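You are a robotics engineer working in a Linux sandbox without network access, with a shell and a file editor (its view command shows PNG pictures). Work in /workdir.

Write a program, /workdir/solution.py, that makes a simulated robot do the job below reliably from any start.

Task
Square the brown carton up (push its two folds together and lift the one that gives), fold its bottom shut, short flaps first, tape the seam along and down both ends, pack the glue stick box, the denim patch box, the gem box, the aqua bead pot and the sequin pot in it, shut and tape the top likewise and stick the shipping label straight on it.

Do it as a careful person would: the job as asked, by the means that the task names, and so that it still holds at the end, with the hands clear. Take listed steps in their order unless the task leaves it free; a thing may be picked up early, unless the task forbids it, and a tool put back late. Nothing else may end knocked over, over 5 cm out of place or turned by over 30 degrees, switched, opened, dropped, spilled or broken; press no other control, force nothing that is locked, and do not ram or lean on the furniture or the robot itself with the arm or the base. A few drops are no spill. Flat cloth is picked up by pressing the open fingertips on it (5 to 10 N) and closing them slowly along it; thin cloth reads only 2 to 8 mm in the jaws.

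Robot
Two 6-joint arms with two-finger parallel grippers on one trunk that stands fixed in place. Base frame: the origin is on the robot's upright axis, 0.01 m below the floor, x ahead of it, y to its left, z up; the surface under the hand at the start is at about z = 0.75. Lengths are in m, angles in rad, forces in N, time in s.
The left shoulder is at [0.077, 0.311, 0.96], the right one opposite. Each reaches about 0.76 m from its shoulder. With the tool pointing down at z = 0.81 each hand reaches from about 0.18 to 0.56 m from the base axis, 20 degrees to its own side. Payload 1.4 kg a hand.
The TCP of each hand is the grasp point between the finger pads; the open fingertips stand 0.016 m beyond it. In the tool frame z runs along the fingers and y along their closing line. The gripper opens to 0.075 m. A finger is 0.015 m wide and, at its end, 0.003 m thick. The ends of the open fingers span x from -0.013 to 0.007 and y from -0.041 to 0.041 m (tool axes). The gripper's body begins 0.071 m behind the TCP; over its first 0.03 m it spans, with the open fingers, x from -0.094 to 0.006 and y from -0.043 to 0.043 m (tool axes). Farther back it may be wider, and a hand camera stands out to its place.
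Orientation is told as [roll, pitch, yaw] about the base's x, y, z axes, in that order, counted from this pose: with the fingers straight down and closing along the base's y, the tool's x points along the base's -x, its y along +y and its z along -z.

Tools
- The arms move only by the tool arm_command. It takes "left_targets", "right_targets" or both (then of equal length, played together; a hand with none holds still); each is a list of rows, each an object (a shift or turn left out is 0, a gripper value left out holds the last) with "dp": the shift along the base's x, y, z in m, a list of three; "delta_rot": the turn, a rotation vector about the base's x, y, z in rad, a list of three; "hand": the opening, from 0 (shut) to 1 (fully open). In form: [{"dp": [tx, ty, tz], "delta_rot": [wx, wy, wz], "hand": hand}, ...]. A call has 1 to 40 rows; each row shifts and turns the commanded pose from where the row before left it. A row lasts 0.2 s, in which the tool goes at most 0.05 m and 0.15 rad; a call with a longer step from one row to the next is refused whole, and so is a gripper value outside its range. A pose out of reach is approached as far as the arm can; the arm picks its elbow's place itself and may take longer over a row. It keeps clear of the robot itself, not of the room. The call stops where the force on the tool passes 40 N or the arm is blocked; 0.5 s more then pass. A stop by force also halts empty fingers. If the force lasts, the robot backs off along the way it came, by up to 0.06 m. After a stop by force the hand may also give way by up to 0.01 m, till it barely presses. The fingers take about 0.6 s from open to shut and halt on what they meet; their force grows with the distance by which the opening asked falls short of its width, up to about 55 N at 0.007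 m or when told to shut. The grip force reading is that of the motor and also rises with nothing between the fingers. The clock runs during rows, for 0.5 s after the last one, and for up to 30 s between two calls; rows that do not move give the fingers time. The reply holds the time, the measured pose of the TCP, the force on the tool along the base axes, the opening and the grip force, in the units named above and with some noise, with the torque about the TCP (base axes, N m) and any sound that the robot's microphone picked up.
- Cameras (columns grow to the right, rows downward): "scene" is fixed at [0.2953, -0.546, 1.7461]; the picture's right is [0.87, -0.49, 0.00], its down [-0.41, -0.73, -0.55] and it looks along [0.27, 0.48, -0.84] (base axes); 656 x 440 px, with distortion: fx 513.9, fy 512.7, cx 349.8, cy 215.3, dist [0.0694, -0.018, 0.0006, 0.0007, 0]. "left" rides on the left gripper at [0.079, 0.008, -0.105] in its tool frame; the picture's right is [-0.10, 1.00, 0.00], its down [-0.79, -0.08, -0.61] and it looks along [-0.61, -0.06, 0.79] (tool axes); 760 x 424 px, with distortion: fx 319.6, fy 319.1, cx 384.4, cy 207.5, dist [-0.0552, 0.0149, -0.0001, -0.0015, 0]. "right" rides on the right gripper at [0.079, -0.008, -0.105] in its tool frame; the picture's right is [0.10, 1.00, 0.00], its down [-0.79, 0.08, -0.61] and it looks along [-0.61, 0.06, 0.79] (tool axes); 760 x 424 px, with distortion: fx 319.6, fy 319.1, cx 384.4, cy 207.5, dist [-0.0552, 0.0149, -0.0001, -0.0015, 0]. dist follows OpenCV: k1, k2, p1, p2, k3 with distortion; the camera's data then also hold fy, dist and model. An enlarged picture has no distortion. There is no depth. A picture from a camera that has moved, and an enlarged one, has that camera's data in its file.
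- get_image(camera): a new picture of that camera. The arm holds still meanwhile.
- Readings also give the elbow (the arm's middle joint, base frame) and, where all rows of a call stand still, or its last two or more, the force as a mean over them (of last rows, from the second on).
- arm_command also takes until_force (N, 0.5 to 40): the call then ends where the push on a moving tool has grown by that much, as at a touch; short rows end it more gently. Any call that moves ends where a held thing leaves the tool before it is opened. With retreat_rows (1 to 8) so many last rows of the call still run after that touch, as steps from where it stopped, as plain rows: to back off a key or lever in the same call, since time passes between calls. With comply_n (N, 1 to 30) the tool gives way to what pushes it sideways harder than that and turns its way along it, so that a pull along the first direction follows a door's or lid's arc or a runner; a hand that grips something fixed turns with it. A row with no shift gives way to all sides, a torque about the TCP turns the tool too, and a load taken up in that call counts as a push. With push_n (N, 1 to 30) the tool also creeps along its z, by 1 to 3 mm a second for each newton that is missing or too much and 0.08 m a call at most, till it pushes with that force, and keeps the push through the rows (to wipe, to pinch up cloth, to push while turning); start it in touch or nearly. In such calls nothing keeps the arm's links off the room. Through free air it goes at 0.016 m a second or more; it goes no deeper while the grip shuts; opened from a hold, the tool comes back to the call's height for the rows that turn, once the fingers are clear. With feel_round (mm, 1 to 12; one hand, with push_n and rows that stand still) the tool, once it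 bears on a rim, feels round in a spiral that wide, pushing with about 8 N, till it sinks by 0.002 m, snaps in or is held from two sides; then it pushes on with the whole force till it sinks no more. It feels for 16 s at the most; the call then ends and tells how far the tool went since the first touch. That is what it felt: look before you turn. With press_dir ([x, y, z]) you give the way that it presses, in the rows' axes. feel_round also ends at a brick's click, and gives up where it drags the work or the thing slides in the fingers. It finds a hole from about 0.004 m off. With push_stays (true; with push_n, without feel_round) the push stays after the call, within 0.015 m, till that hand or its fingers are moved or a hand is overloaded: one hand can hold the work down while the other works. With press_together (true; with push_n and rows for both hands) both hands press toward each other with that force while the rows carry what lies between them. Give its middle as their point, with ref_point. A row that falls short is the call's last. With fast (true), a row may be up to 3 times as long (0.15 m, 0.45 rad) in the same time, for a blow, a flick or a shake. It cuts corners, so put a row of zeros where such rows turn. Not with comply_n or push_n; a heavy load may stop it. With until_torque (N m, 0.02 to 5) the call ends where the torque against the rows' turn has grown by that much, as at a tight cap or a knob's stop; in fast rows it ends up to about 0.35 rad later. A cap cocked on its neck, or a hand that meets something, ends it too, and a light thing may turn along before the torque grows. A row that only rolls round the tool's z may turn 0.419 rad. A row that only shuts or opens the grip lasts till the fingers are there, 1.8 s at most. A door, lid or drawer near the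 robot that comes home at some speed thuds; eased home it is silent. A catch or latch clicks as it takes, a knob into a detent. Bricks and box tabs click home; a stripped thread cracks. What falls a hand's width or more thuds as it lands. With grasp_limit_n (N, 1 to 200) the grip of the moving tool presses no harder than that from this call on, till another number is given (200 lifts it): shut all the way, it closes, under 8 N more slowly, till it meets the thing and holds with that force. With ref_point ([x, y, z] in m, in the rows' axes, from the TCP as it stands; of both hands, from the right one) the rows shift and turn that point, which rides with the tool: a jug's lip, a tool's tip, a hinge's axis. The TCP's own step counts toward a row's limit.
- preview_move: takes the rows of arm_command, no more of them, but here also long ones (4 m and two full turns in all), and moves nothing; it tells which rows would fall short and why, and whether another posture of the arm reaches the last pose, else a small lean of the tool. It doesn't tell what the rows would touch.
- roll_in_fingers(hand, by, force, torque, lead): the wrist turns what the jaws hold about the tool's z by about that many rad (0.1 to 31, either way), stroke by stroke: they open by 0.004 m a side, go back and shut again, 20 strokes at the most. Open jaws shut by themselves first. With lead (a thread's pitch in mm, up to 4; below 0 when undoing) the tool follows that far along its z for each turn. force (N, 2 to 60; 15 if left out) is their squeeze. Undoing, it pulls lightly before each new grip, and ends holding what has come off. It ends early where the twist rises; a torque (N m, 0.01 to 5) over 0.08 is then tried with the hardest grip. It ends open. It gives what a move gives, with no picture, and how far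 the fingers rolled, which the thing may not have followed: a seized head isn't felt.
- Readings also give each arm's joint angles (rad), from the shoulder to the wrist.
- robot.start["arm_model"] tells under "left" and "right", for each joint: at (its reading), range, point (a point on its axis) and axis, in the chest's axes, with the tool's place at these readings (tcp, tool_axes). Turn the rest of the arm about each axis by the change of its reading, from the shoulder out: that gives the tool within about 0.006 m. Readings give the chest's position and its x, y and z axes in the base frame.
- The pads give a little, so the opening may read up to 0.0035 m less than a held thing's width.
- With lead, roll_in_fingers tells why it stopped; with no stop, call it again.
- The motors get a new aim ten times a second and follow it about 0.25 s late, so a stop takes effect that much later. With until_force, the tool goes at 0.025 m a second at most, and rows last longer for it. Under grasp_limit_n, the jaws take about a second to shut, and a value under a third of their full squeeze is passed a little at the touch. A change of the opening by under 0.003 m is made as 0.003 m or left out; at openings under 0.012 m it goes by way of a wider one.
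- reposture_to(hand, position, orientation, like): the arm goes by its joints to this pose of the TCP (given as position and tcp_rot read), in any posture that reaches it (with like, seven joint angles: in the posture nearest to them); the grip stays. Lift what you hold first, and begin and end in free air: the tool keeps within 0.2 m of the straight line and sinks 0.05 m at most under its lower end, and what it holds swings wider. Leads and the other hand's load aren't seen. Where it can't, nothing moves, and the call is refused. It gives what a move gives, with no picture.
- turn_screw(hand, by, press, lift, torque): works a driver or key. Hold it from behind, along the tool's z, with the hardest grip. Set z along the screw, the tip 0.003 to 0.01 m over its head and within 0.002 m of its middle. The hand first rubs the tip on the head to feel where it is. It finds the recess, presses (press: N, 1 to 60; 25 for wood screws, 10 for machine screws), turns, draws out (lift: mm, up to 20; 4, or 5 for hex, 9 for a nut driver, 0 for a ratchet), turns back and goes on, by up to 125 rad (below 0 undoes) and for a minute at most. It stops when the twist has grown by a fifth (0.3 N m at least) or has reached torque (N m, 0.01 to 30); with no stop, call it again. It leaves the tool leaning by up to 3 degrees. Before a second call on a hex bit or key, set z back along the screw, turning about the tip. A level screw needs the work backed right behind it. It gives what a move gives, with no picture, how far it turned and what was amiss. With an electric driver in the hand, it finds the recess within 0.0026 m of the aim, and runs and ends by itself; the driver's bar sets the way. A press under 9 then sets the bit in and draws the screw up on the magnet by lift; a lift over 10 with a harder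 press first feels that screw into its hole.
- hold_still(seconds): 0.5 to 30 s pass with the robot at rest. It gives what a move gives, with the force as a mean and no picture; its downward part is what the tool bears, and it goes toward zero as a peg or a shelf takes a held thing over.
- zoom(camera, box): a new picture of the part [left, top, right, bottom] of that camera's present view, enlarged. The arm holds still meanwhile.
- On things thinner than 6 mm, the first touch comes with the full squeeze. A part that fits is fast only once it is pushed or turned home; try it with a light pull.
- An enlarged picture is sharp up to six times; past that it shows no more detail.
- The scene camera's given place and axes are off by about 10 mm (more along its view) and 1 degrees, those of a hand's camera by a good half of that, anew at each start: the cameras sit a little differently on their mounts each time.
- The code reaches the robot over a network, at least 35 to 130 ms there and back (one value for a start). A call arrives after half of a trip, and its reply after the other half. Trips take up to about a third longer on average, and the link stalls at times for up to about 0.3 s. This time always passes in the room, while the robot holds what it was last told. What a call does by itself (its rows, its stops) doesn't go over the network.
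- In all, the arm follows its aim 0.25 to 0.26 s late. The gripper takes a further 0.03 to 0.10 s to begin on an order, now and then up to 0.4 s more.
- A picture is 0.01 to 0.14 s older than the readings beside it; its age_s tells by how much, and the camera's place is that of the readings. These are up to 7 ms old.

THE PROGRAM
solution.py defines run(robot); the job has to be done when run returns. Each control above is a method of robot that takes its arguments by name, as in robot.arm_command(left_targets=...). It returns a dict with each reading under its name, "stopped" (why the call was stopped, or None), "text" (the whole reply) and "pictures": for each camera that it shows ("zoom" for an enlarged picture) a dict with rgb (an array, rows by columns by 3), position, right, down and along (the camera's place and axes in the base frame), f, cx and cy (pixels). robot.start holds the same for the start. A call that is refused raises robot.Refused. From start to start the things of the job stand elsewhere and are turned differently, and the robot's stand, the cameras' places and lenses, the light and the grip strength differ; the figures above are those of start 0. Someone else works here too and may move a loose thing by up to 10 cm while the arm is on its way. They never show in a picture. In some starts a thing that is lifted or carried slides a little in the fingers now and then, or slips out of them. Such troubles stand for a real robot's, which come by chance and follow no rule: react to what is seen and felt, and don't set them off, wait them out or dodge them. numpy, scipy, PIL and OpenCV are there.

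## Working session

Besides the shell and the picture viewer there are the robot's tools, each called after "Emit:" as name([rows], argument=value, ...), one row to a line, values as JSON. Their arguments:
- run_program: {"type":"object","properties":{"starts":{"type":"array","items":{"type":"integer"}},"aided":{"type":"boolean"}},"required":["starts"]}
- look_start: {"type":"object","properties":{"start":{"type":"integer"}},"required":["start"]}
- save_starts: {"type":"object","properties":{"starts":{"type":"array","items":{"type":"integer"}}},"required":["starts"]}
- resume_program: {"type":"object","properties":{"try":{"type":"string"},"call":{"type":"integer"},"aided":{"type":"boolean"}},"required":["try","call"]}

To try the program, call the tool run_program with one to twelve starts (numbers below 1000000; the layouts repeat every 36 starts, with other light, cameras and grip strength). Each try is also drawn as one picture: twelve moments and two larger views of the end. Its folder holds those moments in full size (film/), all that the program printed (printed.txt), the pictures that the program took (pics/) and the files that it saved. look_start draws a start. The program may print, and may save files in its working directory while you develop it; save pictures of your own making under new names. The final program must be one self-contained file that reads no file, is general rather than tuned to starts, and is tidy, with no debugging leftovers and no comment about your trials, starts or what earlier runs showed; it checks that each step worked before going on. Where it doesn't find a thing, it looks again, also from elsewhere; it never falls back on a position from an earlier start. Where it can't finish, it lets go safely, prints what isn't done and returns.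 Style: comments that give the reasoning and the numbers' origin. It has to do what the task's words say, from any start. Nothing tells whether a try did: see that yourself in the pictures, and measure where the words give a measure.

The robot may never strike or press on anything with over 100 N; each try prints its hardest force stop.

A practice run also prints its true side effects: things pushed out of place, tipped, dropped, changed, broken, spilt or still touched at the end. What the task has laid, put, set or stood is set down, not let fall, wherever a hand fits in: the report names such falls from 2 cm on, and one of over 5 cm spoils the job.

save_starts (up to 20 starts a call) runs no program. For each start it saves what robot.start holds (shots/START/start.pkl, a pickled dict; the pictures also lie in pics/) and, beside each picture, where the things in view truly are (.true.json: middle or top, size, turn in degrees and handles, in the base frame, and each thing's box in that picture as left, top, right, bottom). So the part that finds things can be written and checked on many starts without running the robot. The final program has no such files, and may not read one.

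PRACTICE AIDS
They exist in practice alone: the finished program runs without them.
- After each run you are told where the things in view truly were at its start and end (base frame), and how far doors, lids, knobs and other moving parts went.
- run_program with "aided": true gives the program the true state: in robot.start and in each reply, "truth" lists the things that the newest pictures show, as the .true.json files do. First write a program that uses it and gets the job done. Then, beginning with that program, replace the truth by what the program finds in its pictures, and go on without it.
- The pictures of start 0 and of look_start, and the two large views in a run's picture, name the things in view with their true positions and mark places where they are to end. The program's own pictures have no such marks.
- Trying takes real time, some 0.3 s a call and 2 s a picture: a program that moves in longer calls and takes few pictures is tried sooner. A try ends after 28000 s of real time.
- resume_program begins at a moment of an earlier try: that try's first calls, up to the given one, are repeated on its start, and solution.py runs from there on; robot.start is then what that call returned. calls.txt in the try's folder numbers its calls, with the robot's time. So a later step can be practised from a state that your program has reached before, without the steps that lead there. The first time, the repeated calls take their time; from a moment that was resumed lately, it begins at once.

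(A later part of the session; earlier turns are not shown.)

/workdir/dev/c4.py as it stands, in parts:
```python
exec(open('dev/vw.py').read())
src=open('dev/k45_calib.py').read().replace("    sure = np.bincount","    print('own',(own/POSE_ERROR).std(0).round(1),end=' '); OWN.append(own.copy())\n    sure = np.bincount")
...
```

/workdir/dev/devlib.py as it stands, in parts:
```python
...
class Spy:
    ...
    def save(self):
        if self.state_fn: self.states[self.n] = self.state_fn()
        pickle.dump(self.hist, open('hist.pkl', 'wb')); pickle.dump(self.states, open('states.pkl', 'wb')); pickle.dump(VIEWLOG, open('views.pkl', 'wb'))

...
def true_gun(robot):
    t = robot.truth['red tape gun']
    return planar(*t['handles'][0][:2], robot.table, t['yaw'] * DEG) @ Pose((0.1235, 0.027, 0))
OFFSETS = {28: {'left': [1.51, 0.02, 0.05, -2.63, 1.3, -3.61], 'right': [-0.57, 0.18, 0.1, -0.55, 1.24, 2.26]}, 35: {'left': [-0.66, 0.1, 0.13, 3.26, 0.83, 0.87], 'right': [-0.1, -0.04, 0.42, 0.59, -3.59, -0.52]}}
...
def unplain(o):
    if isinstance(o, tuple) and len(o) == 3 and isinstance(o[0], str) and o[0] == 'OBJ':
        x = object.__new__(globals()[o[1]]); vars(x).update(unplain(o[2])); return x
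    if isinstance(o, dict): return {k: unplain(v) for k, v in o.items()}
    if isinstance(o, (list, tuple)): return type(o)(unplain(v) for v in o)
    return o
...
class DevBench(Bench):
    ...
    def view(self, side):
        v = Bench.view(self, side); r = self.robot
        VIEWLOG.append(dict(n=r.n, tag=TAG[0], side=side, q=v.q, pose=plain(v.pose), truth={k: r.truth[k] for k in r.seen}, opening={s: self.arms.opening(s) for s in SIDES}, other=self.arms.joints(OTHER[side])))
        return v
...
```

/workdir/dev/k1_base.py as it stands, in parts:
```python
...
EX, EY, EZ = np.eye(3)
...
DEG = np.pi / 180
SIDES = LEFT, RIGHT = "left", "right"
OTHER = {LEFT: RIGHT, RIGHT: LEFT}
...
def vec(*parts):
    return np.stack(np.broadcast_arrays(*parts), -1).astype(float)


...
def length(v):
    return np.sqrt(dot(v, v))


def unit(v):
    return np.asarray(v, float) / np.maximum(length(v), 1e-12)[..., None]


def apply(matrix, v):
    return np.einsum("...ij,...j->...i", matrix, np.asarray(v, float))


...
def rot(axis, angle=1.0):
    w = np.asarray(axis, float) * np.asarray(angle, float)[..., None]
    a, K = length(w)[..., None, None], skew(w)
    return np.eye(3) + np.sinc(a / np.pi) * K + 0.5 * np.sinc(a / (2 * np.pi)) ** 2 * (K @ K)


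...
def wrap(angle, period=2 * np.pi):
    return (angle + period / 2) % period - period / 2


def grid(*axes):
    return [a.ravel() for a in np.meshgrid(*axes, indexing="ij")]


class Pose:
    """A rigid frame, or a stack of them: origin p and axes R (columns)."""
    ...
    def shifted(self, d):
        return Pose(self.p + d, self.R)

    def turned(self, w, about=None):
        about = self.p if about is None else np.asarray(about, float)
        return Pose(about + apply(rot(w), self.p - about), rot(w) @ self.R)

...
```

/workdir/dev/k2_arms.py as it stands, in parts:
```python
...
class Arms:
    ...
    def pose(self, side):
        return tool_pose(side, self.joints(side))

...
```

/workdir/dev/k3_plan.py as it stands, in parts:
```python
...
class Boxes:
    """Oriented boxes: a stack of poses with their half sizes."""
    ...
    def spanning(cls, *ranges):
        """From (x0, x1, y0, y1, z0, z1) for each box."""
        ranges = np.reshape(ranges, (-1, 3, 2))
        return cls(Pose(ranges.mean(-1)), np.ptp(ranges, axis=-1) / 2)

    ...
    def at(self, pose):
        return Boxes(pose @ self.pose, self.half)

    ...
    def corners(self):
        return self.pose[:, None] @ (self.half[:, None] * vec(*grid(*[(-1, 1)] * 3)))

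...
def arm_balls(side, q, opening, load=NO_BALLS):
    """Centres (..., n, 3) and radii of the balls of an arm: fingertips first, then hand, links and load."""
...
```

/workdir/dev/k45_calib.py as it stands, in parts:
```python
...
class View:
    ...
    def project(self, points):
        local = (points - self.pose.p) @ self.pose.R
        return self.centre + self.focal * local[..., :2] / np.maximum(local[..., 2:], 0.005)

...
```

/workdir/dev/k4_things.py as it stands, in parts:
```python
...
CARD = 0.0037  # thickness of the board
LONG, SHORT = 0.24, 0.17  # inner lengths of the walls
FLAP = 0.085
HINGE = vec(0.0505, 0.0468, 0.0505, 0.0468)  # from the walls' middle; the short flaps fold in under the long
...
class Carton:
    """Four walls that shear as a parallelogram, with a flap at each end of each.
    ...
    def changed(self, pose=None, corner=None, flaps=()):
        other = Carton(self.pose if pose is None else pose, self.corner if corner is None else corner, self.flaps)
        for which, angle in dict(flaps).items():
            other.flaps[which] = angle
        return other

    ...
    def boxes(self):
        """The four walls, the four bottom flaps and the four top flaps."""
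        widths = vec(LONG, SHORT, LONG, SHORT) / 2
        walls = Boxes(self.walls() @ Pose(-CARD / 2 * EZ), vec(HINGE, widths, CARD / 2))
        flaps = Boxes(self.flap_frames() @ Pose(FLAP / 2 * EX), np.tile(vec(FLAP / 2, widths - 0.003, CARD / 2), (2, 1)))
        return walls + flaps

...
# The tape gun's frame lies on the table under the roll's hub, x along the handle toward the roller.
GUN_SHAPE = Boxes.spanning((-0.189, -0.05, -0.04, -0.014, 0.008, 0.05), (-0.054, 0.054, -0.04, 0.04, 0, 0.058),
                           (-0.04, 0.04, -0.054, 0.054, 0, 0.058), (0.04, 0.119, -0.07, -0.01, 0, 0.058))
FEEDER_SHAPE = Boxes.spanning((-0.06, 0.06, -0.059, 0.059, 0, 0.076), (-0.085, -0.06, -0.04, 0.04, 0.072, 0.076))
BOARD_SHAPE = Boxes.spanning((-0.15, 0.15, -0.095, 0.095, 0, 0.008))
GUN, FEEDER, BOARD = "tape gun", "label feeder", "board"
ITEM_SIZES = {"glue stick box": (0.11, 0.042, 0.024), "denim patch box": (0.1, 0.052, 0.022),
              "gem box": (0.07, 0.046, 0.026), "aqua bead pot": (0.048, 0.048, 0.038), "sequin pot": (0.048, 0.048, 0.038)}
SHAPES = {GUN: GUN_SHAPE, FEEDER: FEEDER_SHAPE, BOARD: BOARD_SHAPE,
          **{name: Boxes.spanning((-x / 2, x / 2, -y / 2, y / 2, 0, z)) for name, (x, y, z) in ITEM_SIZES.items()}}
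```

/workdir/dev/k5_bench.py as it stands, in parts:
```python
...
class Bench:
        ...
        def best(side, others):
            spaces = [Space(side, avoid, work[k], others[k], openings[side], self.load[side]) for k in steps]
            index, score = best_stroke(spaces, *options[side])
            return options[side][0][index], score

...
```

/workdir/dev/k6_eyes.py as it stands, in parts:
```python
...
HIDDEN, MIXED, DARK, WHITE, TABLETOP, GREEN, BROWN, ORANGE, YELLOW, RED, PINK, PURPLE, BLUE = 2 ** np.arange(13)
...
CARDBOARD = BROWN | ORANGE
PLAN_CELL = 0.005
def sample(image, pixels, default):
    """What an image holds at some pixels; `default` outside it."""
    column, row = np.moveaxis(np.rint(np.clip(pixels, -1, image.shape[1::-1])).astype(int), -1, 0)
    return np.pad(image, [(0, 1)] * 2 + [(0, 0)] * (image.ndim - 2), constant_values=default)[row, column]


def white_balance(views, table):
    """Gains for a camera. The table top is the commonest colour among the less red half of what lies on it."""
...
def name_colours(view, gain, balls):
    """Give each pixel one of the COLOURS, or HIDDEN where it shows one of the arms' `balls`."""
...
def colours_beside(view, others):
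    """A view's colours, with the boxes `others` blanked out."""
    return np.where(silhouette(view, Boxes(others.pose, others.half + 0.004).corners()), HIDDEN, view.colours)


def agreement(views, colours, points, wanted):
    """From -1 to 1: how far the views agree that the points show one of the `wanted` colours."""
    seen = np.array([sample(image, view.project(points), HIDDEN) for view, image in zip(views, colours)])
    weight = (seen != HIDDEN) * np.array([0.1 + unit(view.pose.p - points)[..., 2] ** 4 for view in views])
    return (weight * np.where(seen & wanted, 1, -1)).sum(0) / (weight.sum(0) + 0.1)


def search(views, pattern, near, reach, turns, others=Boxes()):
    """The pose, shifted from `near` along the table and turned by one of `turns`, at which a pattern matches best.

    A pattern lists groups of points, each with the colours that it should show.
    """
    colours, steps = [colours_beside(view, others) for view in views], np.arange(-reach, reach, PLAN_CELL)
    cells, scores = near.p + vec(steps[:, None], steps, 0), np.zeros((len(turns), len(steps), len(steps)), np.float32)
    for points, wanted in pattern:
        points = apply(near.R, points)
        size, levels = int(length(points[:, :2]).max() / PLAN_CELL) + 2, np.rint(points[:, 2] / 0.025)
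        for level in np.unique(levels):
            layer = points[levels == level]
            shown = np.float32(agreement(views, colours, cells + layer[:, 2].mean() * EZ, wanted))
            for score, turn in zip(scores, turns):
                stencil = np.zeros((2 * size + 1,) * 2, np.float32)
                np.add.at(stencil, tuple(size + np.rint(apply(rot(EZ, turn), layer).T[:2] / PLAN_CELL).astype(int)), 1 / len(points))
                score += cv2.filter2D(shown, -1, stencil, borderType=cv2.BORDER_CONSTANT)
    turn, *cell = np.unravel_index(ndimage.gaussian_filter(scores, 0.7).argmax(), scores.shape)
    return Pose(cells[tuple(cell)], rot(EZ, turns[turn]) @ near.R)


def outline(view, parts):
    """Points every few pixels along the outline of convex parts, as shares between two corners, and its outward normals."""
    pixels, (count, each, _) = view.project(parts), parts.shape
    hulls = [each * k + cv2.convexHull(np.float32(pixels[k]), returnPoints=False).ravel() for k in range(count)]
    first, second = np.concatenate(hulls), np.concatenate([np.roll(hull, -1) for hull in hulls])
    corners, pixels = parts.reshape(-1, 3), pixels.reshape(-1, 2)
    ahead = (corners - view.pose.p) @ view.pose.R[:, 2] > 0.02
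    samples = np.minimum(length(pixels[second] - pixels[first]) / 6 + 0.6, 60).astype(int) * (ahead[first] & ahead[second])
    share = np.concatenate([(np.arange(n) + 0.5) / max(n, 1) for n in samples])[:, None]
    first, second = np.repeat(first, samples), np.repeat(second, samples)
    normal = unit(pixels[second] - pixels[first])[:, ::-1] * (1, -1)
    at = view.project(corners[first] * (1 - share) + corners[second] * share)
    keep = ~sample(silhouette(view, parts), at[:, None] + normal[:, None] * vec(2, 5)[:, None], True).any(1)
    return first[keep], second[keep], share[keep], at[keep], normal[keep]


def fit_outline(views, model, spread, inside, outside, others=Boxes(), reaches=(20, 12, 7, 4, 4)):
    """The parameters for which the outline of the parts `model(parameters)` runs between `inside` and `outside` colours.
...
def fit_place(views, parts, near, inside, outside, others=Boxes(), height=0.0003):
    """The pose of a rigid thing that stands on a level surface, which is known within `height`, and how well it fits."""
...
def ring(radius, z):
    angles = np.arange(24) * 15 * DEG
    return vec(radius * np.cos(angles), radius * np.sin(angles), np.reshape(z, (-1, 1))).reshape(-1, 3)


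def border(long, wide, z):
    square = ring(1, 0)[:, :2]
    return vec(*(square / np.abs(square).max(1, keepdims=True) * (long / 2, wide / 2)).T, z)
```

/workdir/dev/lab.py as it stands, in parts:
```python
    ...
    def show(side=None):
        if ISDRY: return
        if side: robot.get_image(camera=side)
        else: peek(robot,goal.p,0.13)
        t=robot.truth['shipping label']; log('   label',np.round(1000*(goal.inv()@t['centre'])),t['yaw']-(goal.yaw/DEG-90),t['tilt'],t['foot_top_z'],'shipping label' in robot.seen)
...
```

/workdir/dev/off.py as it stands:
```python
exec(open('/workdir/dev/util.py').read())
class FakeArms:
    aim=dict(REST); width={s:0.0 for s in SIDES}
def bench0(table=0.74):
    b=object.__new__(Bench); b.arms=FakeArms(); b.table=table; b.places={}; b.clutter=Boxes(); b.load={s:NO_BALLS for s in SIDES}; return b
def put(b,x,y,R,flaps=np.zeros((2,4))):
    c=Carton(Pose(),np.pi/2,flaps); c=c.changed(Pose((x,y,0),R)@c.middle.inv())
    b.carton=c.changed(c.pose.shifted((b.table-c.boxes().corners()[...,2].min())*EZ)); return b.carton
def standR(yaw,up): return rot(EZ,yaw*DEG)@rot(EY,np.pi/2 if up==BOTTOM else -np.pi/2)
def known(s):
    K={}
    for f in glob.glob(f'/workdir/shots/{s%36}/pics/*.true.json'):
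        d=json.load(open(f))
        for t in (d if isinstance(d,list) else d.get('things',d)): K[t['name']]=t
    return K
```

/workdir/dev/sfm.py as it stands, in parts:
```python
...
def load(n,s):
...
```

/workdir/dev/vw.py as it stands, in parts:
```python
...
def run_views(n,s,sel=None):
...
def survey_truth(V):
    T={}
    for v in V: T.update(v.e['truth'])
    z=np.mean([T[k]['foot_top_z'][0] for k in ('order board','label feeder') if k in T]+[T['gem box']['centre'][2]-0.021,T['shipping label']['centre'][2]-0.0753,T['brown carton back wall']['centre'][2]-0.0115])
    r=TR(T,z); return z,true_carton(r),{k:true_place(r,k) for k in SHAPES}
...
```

View /workdir/dev/m.png

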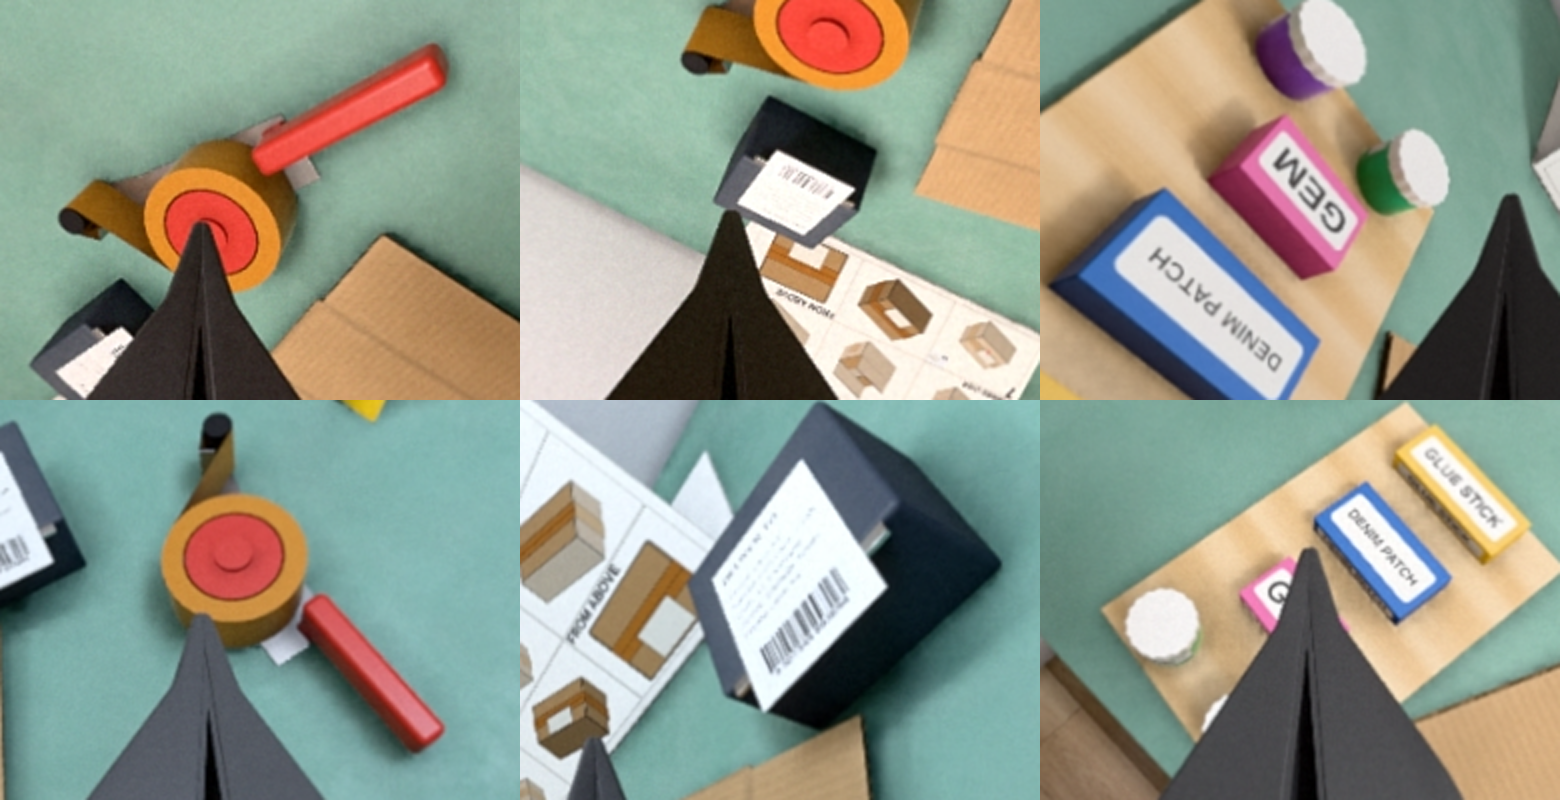

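```bash
cd /workdir && python3 - <<'E'
s=open('dev/k6_eyes.py').read()
s+='''

def patch(long, wide, z):
    return vec(*grid(np.linspace(-long, long, 9) / 2, np.linspace(-wide, wide, 7) / 2), z)


def convex(*parts):
    """Convex parts, with their corners repeated so that all have equally many."""
    return np.array([np.resize(part, (max(map(len, parts)), 3)) for part in parts])


def look_of_box(name, colour):
    long, wide, high = ITEM_SIZES[name]
    return (SHAPES[name].corners(), colour | DARK, BROWN | TABLETOP,
            [(border(long - 0.006, wide - 0.006, high), colour), (patch(long / 2, wide / 2, high), WHITE | DARK | MIXED)])


def look_of_pot(name, colour):
    radius, high = ITEM_SIZES[name][0] / 2, ITEM_SIZES[name][2]
    return (convex(ring(radius, (high - 0.008, high)), ring(radius - 0.002, (0, high))), colour | WHITE | DARK, BROWN | TABLETOP,
            [(patch(radius, radius, high), WHITE), (ring(radius / 2, 0.004), colour)])


# What each thing looks like: its telling parts, the colours inside and outside their outline, and a pattern to search for.
LOOKS = {
    GUN: (convex(ring(0.037, 0.054), GUN_HANDLE.corners()[0]), RED, ~(RED | MIXED | HIDDEN),
          [(ring(0.022, 0.054), RED), (ring(0.046, 0.054), CARDBOARD), (GUN_HANDLE.pose @ patch(0.11, 0.008, 0), RED)]),
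    FEEDER: (convex(LABEL_ON_FEEDER @ LABEL_CORNERS), WHITE, DARK | TABLETOP | BLUE,
             [(LABEL_ON_FEEDER @ border(0.1, 0.062, 0), WHITE), (border(0.11, 0.11, 0.01), DARK | BLUE)]),
    BOARD: (BOARD_SHAPE.corners(), CARDBOARD, TABLETOP, [(border(0.28, 0.17, 0.004), BROWN), (border(0.32, 0.21, 0.004), TABLETOP)]),
    "glue stick box": look_of_box("glue stick box", YELLOW | ORANGE), "denim patch box": look_of_box("denim patch box", BLUE),
    "gem box": look_of_box("gem box", PINK | RED),
    "aqua bead pot": look_of_pot("aqua bead pot", GREEN), "sequin pot": look_of_pot("sequin pot", PURPLE)}
'''
open('dev/k6_eyes.py','w').write(s)
s=open('dev/k4_things.py').read()
s=s.replace('''GUN_SHAPE = Boxes.spanning((-0.189, -0.05, -0.04, -0.014, 0.008, 0.05), (-0.054, 0.054, -0.04, 0.04, 0, 0.058),
                           (-0.04, 0.04, -0.054, 0.054, 0, 0.058), (0.04, 0.119, -0.07, -0.01, 0, 0.058))''','''GUN_HANDLE = Boxes.spanning((-0.189, -0.058, -0.038, -0.016, 0.012, 0.046))
GUN_SHAPE = GUN_HANDLE + Boxes.spanning((-0.054, 0.054, -0.04, 0.04, 0, 0.058), (-0.04, 0.04, -0.054, 0.054, 0, 0.058),
                                        (0.04, 0.119, -0.07, -0.01, 0, 0.058))
LABEL_LONG, LABEL_WIDE = 0.114, 0.076
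LABEL_CORNERS = vec(*grid((-LABEL_LONG / 2, LABEL_LONG / 2), (-LABEL_WIDE / 2, LABEL_WIDE / 2)), 0)
LABEL_ON_FEEDER = Pose((-0.027, 0, 0.075))  # its near end stands out by 0.024''')
open('dev/k4_things.py','w').write(s)
s=open('dev/vw.py').read()
s+='''def colour_views(V,gain=None,z=0.74):
    gain=gain or {k:white_balance([v for v in V if v.side==k][:14],z) for k in SIDES}
    for v in V:
        e=v.e; balls=np.vstack([np.column_stack(arm_balls(v.side,v.q,e['opening'][v.side]))[:28],np.column_stack(arm_balls(OTHER[v.side],e['other'],e['opening'][OTHER[v.side]]))])
        name_colours(v,gain[v.side],balls)
    return gain
def draw_parts(v,parts,im=None,k=1,col=(255,0,255)):
    im=cv2.resize(v.rgb,None,fx=k,fy=k) if im is None else im
    for p in outline(v,parts)[3]: cv2.circle(im,tuple(np.int32(((p+.5)*k-.5)*16)),14,col,-1,cv2.LINE_AA,4)
    return im
'''
open('dev/vw.py','w').write(s)
E
cat > /tmp/a.py <<'E'
exec(open('/workdir/dev/vw.py').read())
for s in range(12):
    V=run_views(59,s); z,c,P=survey_truth(V); t=time.time(); colour_views(V); t1=time.time()
    flat=Carton(Pose((0,SHORT/2,CARD)),1.5*DEG); L,W=2*(HINGE[0]+FLAP),LONG+SHORT
    near=search(V,[(patch(L-.03,W-.03,0.008),BROWN),(border(L+.03,W+.03,0),TABLETOP)],Pose((0.5,0,0.74)),0.4,np.arange(-90,90,5)*DEG)
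    p,q=fit_place(V,flat.boxes().corners(),near,CARDBOARD,TABLETOP,height=0.02); K=flat.changed(p@flat.pose); T=p.p[2]
    out=f'{s} carton {np.round(1000*(K.pose.p-c.pose.p),1)} {(K.pose.yaw-c.pose.yaw)/DEG:.1f} q{q:.2f} corner {c.corner/DEG:.1f}'
    found={}
    for name in LOOKS:
        parts,i,o,pat=LOOKS[name]
        others=sum((SHAPES[k].at(found[k]) for k in found if k!=BOARD),K.boxes())
        if name in ITEM_SIZES: near=search(V,pat,Pose(found[BOARD].p+0.008*EZ),0.25,np.arange(-90,90,10)*DEG,others)
        else: near=search(V,pat,Pose((0.5,0,T)),0.7,np.arange(-180,180,10)*DEG,others)
        p,q=fit_place(V,parts,near,i,o,others); found[name]=p
        out+=f' | {name[:4]} {np.round(1000*(p.p-P[name].p)[:2]).astype(int)} {wrap(p.yaw-P[name].yaw,2*np.pi if name in(GUN,FEEDER) else np.pi)/DEG*("pot" not in name):.1f} q{q:.2f}'
    print(out,round(t1-t),round(time.time()-t1),flush=True)
E
python3 /tmp/a.py
```

```text
0 carton [-4.9  3.4 -8.8] -0.5 q0.84 corner 2.2 | tape [2 2] 0.2 q0.80 | labe [-10   3] 0.7 q0.64 | boar [-3  3] -0.3 q0.67 | glue [-2  5] -0.2 q0.62 | deni [-3  3] -0.3 q0.87 | gem  [-4  2] -0.5 q0.76 | aqua [-5  2] 0.0 q0.75 | sequ [-5  2] -0.0 q0.68 1 5
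1 carton [ 5.6 -3.5 -4.3] -0.3 q0.77 corner 2.2 | tape [11 -4] 0.2 q0.87 | labe [ 0 -4] -0.7 q0.73 | boar [ 5 -1] -0.5 q0.74 | glue [-325  225] -53.2 q0.15 | deni [4 0] -0.4 q0.74 | gem  [7 0] 0.1 q0.87 | aqua [6 1] -0.0 q0.75 | sequ [ 6 -1] 0.0 q0.77 1 5
2 carton [-4.3 -4.  -2.9] -0.2 q0.94 corner 2.2 | tape [ 1 -6] -0.6 q0.85 | labe [-8 -6] 0.0 q0.79 | boar [-3 -4] -0.2 q0.73 | glue [-2 -2] -0.4 q0.57 | deni [-4 -3] -2.0 q0.79 | gem  [-3 -3] -1.2 q0.83 | aqua [-4 -5] -0.0 q0.71 | sequ [-4 -4] 0.0 q0.78 1 4
3 carton [-3.9 -1.9 -4.6] -0.2 q0.93 corner 2.2 | tape [ 1 -1] 1.1 q0.86 | labe [-10   1] -0.9 q0.59 | boar [-2 -4] -0.6 q0.57 | glue [ 71 249] 89.6 q0.02 | deni [-2 -3] -2.7 q0.49 | gem  [-2 -3] 0.9 q0.73 | aqua [341 139] -0.0 q0.00 | sequ [-1 -2] 0.0 q0.80 1 4
4 carton [-3.5  3.7 -7. ] -0.2 q0.86 corner 2.2 | tape [2 6] 1.2 q0.77 | labe [-11   4] -0.4 q0.55 | boar [-1  3] 0.1 q0.63 | glue [ 68 181] -2.2 q0.08 | deni [130 149] 13.9 q0.11 | gem  [-1  3] 0.2 q0.64 | aqua [-1  4] -0.0 q0.79 | sequ [-1  3] -0.0 q0.79 1 5
5 carton [ 0.1 -2.  -2. ] -0.4 q0.90 corner 1.7 | tape [ 4 -1] 0.8 q0.80 | labe [-5 -2] -0.4 q0.73 | boar [2 1] -0.1 q0.79 | glue [-352  184] -20.7 q0.22 | deni [2 1] -0.1 q0.67 | gem  [2 1] -0.5 q0.81 | aqua [2 1] -0.0 q0.84 | sequ [-118  259] -0.0 q0.38 1 5
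6 carton [ 2.5  1.1 -6.2] 0.1 q0.93 corner 2.2 | tape [10  3] 1.3 q0.83 | labe [-1  1] -0.6 q0.71 | boar [3 1] 0.8 q0.72 | glue [ 93 173] 30.9 q0.07 | deni [1 1] 0.9 q0.61 | gem  [3 0] 0.7 q0.82 | aqua [2 0] -0.0 q0.80 | sequ [-16  58] -0.0 q0.18 1 5
7 carton [-13.8  -0.2  -4.2] -0.1 q0.84 corner 2.1 | tape [-6 -1] -0.2 q0.87 | labe [-16  -1] 0.3 q0.69 | boar [-13  -2] -0.0 q0.71 | glue [-345  250] -43.9 q0.05 | deni [-12  -3] -2.1 q0.57 | gem  [-13   0] -0.7 q0.80 | aqua [-13   0] 0.0 q0.78 | sequ [-12   0] 0.0 q0.86 1 5
8 carton [ 5.1  2.6 -2.2] 0.2 q0.87 corner 2.1 | tape [11  1] -0.3 q0.75 | labe [1 3] -0.4 q0.70 | boar [4 1] -0.1 q0.73 | glue [5 2] -0.1 q0.83 | deni [4 3] -0.3 q0.86 | gem  [4 2] -0.1 q0.88 | aqua [4 2] -0.0 q0.75 | sequ [4 2] 0.0 q0.64 1 4
9 carton [-3.2 -3.3 -6.4] -0.2 q0.89 corner 2.2 | tape [ 2 -4] -0.3 q0.84 | labe [-8 -3] 0.2 q0.68 | boar [-1 -7] -1.2 q0.53 | glue [-1 -4] -1.2 q0.51 | deni [-3 -5] -0.6 q0.65 | gem  [-5 -6] -4.1 q0.55 | aqua [-8 -8] 0.0 q0.59 | sequ [-9 -8] 0.0 q0.56 1 5
10 carton [-6.6 -1.8 -1.8] -0.1 q0.91 corner 2.2 | tape [0 0] 1.3 q0.85 | labe [-9 -2] -0.2 q0.68 | boar [-6 -1] -0.2 q0.73 | glue [-361 -224] 0.8 q0.13 | deni [-7  0] 0.6 q0.73 | gem  [-6  0] 0.3 q0.86 | aqua [-5  0] 0.0 q0.77 | sequ [-5  0] 0.0 q0.84 1 5
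11 carton [-2.2 -1.3 -3.9] -0.2 q0.88 corner 2.0 | tape [ 3 -1] -0.9 q0.89 | labe [-7 -1] -0.8 q0.64 | boar [-1  0] 0.2 q0.68 | glue [-101 -197] 28.2 q0.08 | deni [0 0] -0.3 q0.79 | gem  [-1 -1] 0.0 q0.89 | aqua [-1 -1] -0.0 q0.68 | sequ [ 0 -2] -0.0 q0.73 1 5
```

```bash
cd /workdir && python3 - <<'E'
s=open('dev/k6_eyes.py').read()
a=s.index('def agreement'); b=s.index('def outline')
s=s[:a]+'''def agreement(views, colours, points, wanted):
    """From 0 to 1: how far the views, the steep ones most, agree that the points show one of the `wanted` colours."""
    seen = np.array([sample(image, view.project(points), HIDDEN) for view, image in zip(views, colours)])
    weight = (seen != HIDDEN) * np.array([0.1 + unit(view.pose.p - points)[..., 2] ** 4 for view in views])
    return (weight * (seen & wanted > 0)).sum(0) / (weight.sum(0) + 0.05)


def search(views, pattern, near, reach, turns, others=Boxes()):
    """The pose, shifted from `near` along the table and turned by one of `turns`, at which a pattern matches best.

    A pattern lists groups of points, each with the colours that it should show.
    """
    colours, steps = [colours_beside(view, others) for view in views], np.arange(-reach, reach, PLAN_CELL)
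    cells, scores = near.p + vec(steps[:, None], steps, 0), np.zeros((len(pattern), len(turns), len(steps), len(steps)), np.float32)
    for group, (points, wanted) in zip(scores, pattern):
        points = apply(near.R, points)
        size, levels = int(length(points[:, :2]).max() / PLAN_CELL) + 2, np.rint(points[:, 2] / 0.025)
        for level in np.unique(levels):
            layer = points[levels == level]
            shown = np.float32(agreement(views, colours, cells + layer[:, 2].mean() * EZ, wanted))
            for score, turn in zip(group, turns):
                stencil = np.zeros((2 * size + 1,) * 2, np.float32)
                np.add.at(stencil, tuple(size + np.rint(apply(rot(EZ, turn), layer).T[:2] / PLAN_CELL).astype(int)), 1 / len(points))
                score += cv2.filter2D(shown, -1, stencil, borderType=cv2.BORDER_CONSTANT)
    turn, *cell = np.unravel_index(ndimage.gaussian_filter((scores + 0.05).prod(0), 0.7).argmax(), scores.shape[1:])
    return Pose(cells[tuple(cell)], rot(EZ, turns[turn]) @ near.R)


'''+s[b:]
open('dev/k6_eyes.py','w').write(s)
E
sed -i 's/^    print(out/    pickle.dump((plain(found),plain(K),T),open(f"\/tmp\/found{s}.pkl","wb")); print(out/' /tmp/a.py; python3 /tmp/a.py | cut -d'|' -f5-
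cat > /tmp/b.py <<'E'
exec(open('/workdir/dev/vw.py').read())
for s in range(0,12,2):
    V=run_views(59,s); colour_views(V); found,K,T=unplain(pickle.load(open(f'/tmp/found{s}.pkl','rb')))
    g=found[GUN]
    def m(x): return g.shifted(vec(x[0],x[1],0)).turned(x[2]*EZ)@convex(ring(0.037+x[3],0.054+x[4]),Boxes.spanning(np.array((-0.189,-0.058,-0.038,-0.016,0.012,0.046))+x[5:]).corners()[0])
    x,q=fit_outline(V,m,[.02,.02,.2]+[.01]*8,RED,~(RED|MIXED|HIDDEN)); 
    f=found[FEEDER]
    def m2(x): return f.shifted(x[:3]).turned(x[3]*EZ)@convex(LABEL_ON_FEEDER@(LABEL_CORNERS+np.sign(LABEL_CORNERS)*vec(x[4],x[5],0)/2))
    y,q2=fit_outline(V,m2,[.02,.02,.02,.2,.01,.01],WHITE,DARK|TABLETOP|BLUE)
    dz=[fit_place(V,LOOKS[n][0],found[n],*LOOKS[n][1:3],height=.02)[0].p[2]-found[n].p[2] for n in list(LOOKS)[2:]]
    print(s,np.round(x*1000,1),round(q,2),'label',np.round(1000*y,1),round(q2,2),'dz',np.round(1000*np.array(dz),1))
E
python3 /tmp/b.py
```

```text
 glue [-2  5] -0.2 q0.62 | deni [-3  3] -0.5 q0.86 | gem  [-4  2] -0.5 q0.76 | aqua [-5  2] 0.0 q0.75 | sequ [-5  2] -0.0 q0.68 1 5
 glue [4 0] -0.8 q0.60 | deni [4 0] -0.5 q0.74 | gem  [7 0] 0.1 q0.87 | aqua [6 1] 0.0 q0.77 | sequ [ 6 -1] 0.0 q0.78 1 4
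 glue [-2 -2] -0.4 q0.57 | deni [-4 -3] -2.0 q0.79 | gem  [-3 -3] -1.3 q0.82 | aqua [-4 -5] -0.0 q0.71 | sequ [-4 -4] -0.0 q0.78 1 4
 glue [ 1 -7] -7.1 q0.24 | deni [ 0 -3] -3.6 q0.51 | gem  [-2 -3] 1.1 q0.71 | aqua [-1 -1] 0.0 q0.82 | sequ [-2 -2] 0.0 q0.83 1 4
 glue [-353  108] -6.9 q0.18 | deni [2 3] -7.4 q0.41 | gem  [-1  3] 0.2 q0.63 | aqua [-1  4] -0.0 q0.77 | sequ [-1  3] -0.0 q0.80 1 4
 glue [2 1] -1.6 q0.53 | deni [2 1] -0.2 q0.67 | gem  [2 1] -0.5 q0.81 | aqua [2 1] -0.0 q0.84 | sequ [2 1] 0.0 q0.83 1 4
 glue [1 1] 1.9 q0.34 | deni [2 1] 0.4 q0.59 | gem  [3 0] 0.6 q0.81 | aqua [2 0] -0.0 q0.80 | sequ [3 0] -0.0 q0.78 1 4
 glue [-17   0] 1.8 q0.45 | deni [-15  -1] 1.7 q0.61 | gem  [-13  -1] -0.6 q0.81 | aqua [-13   0] 0.0 q0.76 | sequ [-12   0] 0.0 q0.86 1 4
 glue [5 2] -0.1 q0.83 | deni [4 3] -0.4 q0.86 | gem  [4 2] -0.1 q0.88 | aqua [4 1] -0.0 q0.76 | sequ [4 2] -0.0 q0.63 1 5
 glue [-1 -4] -1.2 q0.51 | deni [-3 -5] -0.7 q0.66 | gem  [-5 -6] -4.1 q0.55 | aqua [-8 -8] 0.0 q0.59 | sequ [-9 -8] 0.0 q0.56 1 4
 glue [-6  0] 1.0 q0.52 | deni [-7  0] 0.6 q0.73 | gem  [-6  0] 0.3 q0.86 | aqua [-5  0] 0.0 q0.79 | sequ [-5  0] 0.0 q0.86 1 4
 glue [-1  2] -0.3 q0.67 | deni [0 0] -0.2 q0.79 | gem  [-1  0] -0.0 q0.87 | aqua [-1 -1] -0.0 q0.69 | sequ [ 0 -2] -0.0 q0.74 1 4
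0 [ 2.5 -2.   1.9 -0.4 -3.9 -0.5 -3.5  1.4  0.7  5.5 -2. ] 0.92 label [ 9.2 -1.2 -6.5 -7.4  2.   5.5] 0.79 dz [-3.1 -0.3 -1.9 -3.  -3.7 -3.4]
2 [ 1.6 -0.6  4.7  0.1 -2.9  0.2 -2.8  1.8 -0.   2.3 -3. ] 0.92 label [ 5.3 -1.1 -3.5 -9.2  3.8  3.2] 0.88 dz [-2.2  0.2 -2.1 -2.  -1.6 -2.4]
4 [  3.7  -2.7 -11.7  -0.7  -4.7  -0.2  -3.7   1.6   1.5   3.2  -5.1] 0.93 label [14.4 -1.6 -6.8  6.6  8.3  7.8] 0.73 dz [ -2.1 -23.8  -1.4  -0.7   1.7   1.6]
6 [ 2.  -1.7 -2.5 -0.6 -2.7  1.4 -2.2  1.3  1.7  4.5 -3.7] 0.92 label [ 8.9 -1.  -5.   6.7  5.5  6. ] 0.84 dz [-1.3 -2.8 -1.  -0.2  1.6  1.7]
8 [ 1.1 -2.2  6.3 -0.1 -3.2  1.  -2.8  1.4 -1.4  3.8 -2.2] 0.9 label [ 5.6 -0.9 -5.3  4.7  2.4  4.5] 0.85 dz [-2.4 -1.3 -1.7 -2.8 -2.1 -2.7]
10 [  0.8  -2.9 -24.   -0.2  -3.5  -0.3  -1.8   1.1  -0.6   3.1  -3.1] 0.93 label [ 4.9 -0.3 -5.3 -2.3  1.7  2.8] 0.88 dz [-1.9 -3.3 -2.2 -0.8  2.   1.3]
```

```bash
cd /workdir && sed -i 's/Pose((0.1235, 0.027, 0))/Pose((0.129, 0.027, 0))/' dev/devlib.py && cat >> dev/vw.py <<'E'
PAL={HIDDEN:(0,0,0),MIXED:(0,255,255),DARK:(70,70,70),WHITE:(255,255,255),TABLETOP:(120,170,140),GREEN:(0,200,0),BROWN:(160,110,60),ORANGE:(255,130,0),YELLOW:(255,255,0),RED:(255,0,0),PINK:(255,120,200),PURPLE:(140,0,200),BLUE:(0,60,255)}
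def painted(v):
    im=np.zeros_like(v.rgb)
    for k,c in PAL.items(): im[v.colours==k]=c
    return im
def crop(im,px,w=120,h=90,k=2):
    u,t=np.int32(px); u=np.clip(u,w//2,im.shape[1]-w//2); t=np.clip(t,h//2,im.shape[0]-h//2)
    return cv2.resize(im[t-h//2:t+h//2,u-w//2:u+w//2],None,fx=k,fy=k,interpolation=cv2.INTER_NEAREST)
E
cat > /tmp/b.py <<'E'
exec(open('/workdir/dev/vw.py').read())
rows=[]
for s in (3,4,6):
    V=run_views(59,s); colour_views(V); z,c,P=survey_truth(V); p=P['glue stick box'].p
    W=sorted([v for v in V if sample(v.colours,v.project(p),HIDDEN)!=HIDDEN],key=lambda v:length(v.pose.p-p))[:6]
    rows+= [np.hstack([crop(f(v),v.project(p)) for v in W]) for f in (lambda v:v.rgb,painted)]
save(np.vstack(rows))
E
python3 /tmp/b.py
```

```text
(no output)
```

View /workdir/dev/m.png

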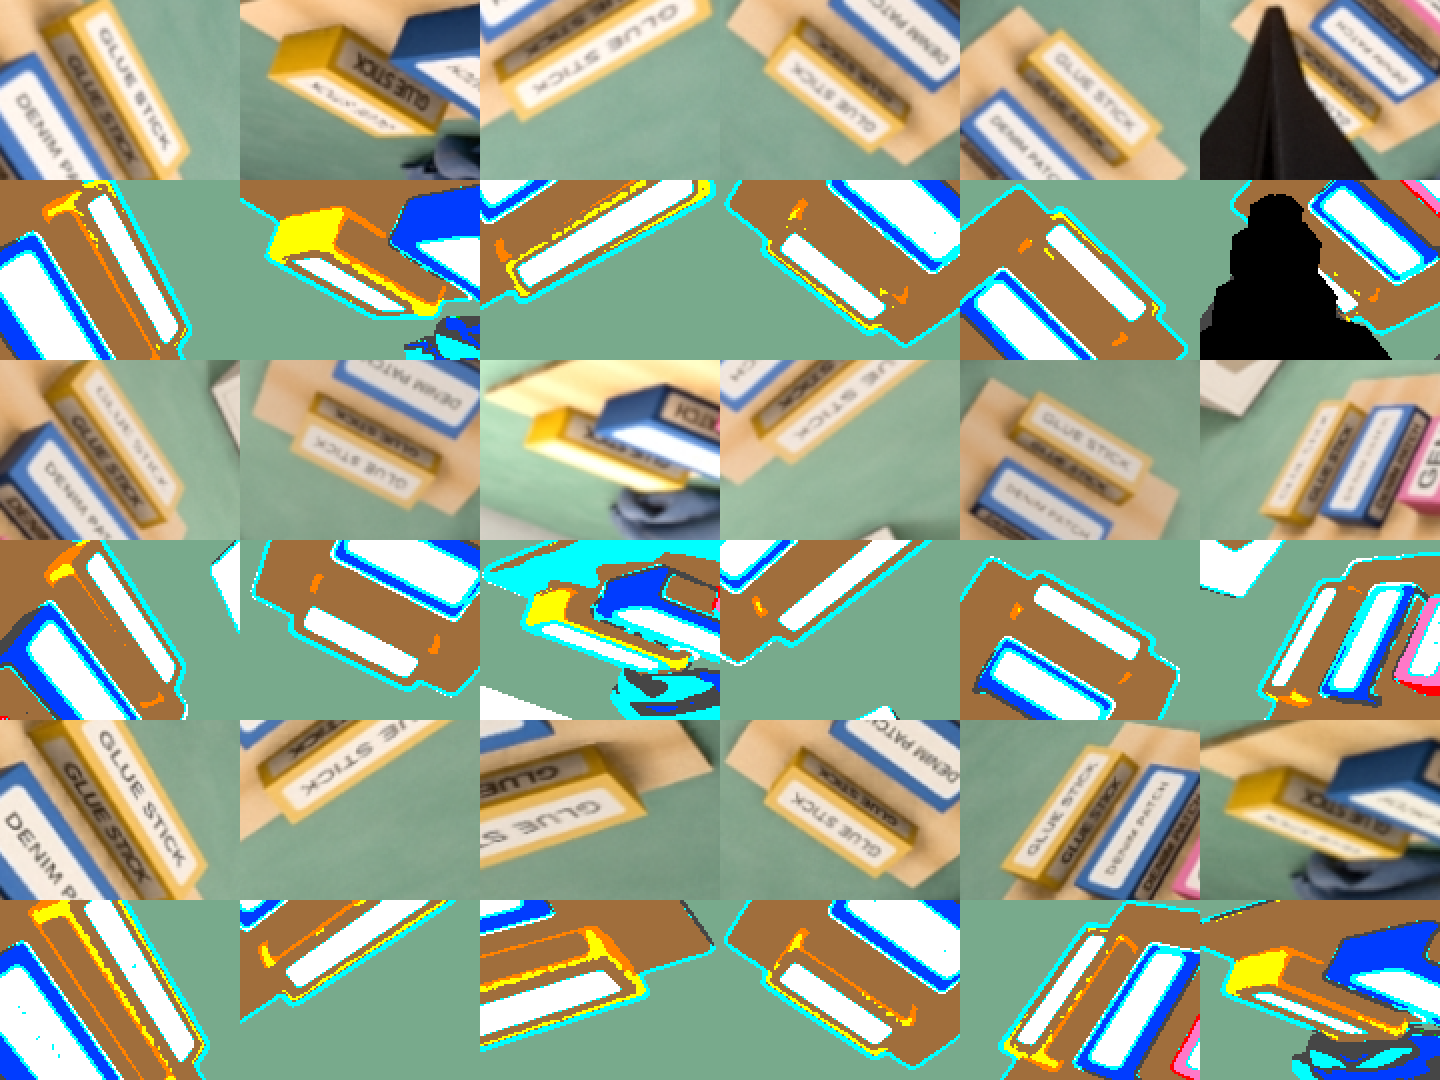

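```bash
cd /workdir && cat > /tmp/b.py <<'E'
exec(open('/workdir/dev/vw.py').read())
for s in (0,1,2,8,10,11):
    V=run_views(59,s); colour_views(V); found,K,T=unplain(pickle.load(open(f'/tmp/found{s}.pkl','rb')))
    o=''
    for n in list(ITEM_SIZES):
        f=found[n]; L,W,H=ITEM_SIZES[n]
        def m2(x): return f.shifted(x[:3]).turned(x[3]*EZ)@convex(ring(L/2+x[4],H) if L==W else border(.86*L+x[4],.7*W+x[5],H))
        y,q2=fit_outline(V,m2,[.02,.02,.02,.2,.01,.01],WHITE,~(WHITE|MIXED|HIDDEN),reaches=(7,4,4,4))
        o+=f" | {n[:4]} {np.round(1000*y[:3],1)} "+(f"{y[4]*1000:.1f}" if L==W else f"{.86+y[4]/L:.2f} {.7+y[5]/W:.2f}")+f" q{q2:.2f}"
    print(s,o)
E
python3 /tmp/b.py
```

```text
0  | glue [-0.6  0.4  1.2] 0.86 0.55 q0.91 | deni [-0.   0.2 -0.5] 0.90 0.61 q0.88 | gem  [ 1.   0.9 -2.3] 0.89 0.56 q0.88 | aqua [ 3.   0.4 -5.4] 1.8 q0.78 | sequ [ 2.  -0.1 -5.8] 2.6 q0.74
1  | glue [ 1.7 -0.9 -3.4] 0.84 0.52 q0.84 | deni [ 2.5  0.4 -3.7] 0.89 0.61 q0.85 | gem  [-0.1  0.1 -2.4] 0.86 0.57 q0.83 | aqua [ 0.3 -0.4 -3.5] 0.8 q0.74 | sequ [ 0.1 -0.  -2.4] 0.7 q0.69
2  | glue [-0.8 -0.6  0.7] 0.86 0.55 q0.91 | deni [ 0.  -0.3 -0.4] 0.90 0.60 q0.81 | gem  [ 0.2 -0.4 -0.9] 0.89 0.59 q0.87 | aqua [ 0.3 -0.  -2.9] 1.3 q0.74 | sequ [ 1.   0.  -3.9] 2.0 q0.74
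8  | glue [ 0.7 -0.  -1.5] 0.87 0.56 q0.83 | deni [ 0.5 -0.6 -1.4] 0.89 0.61 q0.85 | gem  [ 0.7 -0.1 -2.3] 0.87 0.59 q0.93 | aqua [ 1.3  0.1 -4.6] 1.4 q0.76 | sequ [ 2.   0.2 -5.7] 1.2 q0.76
10  | glue [ 0.7 -0.1 -3.4] 0.86 0.53 q0.92 | deni [ 1.1 -0.6 -2. ] 0.89 0.61 q0.91 | gem  [ 0.3  0.2 -0.3] 0.88 0.58 q0.89 | aqua [ 0.2 -0.3 -1.1] 0.7 q0.75 | sequ [ 0.1 -0.3 -1.5] 1.0 q0.80
11  | glue [ 1.2 -2.2  1.5] 0.84 0.56 q0.90 | deni [ 0.3 -0.2 -0.4] 0.89 0.61 q0.81 | gem  [ 0.2  0.4 -1.8] 0.86 0.58 q0.84 | aqua [ 1.5  0.4 -5.8] 1.2 q0.73 | sequ [-0.2  1.3 -4.2] 1.4 q0.71
```

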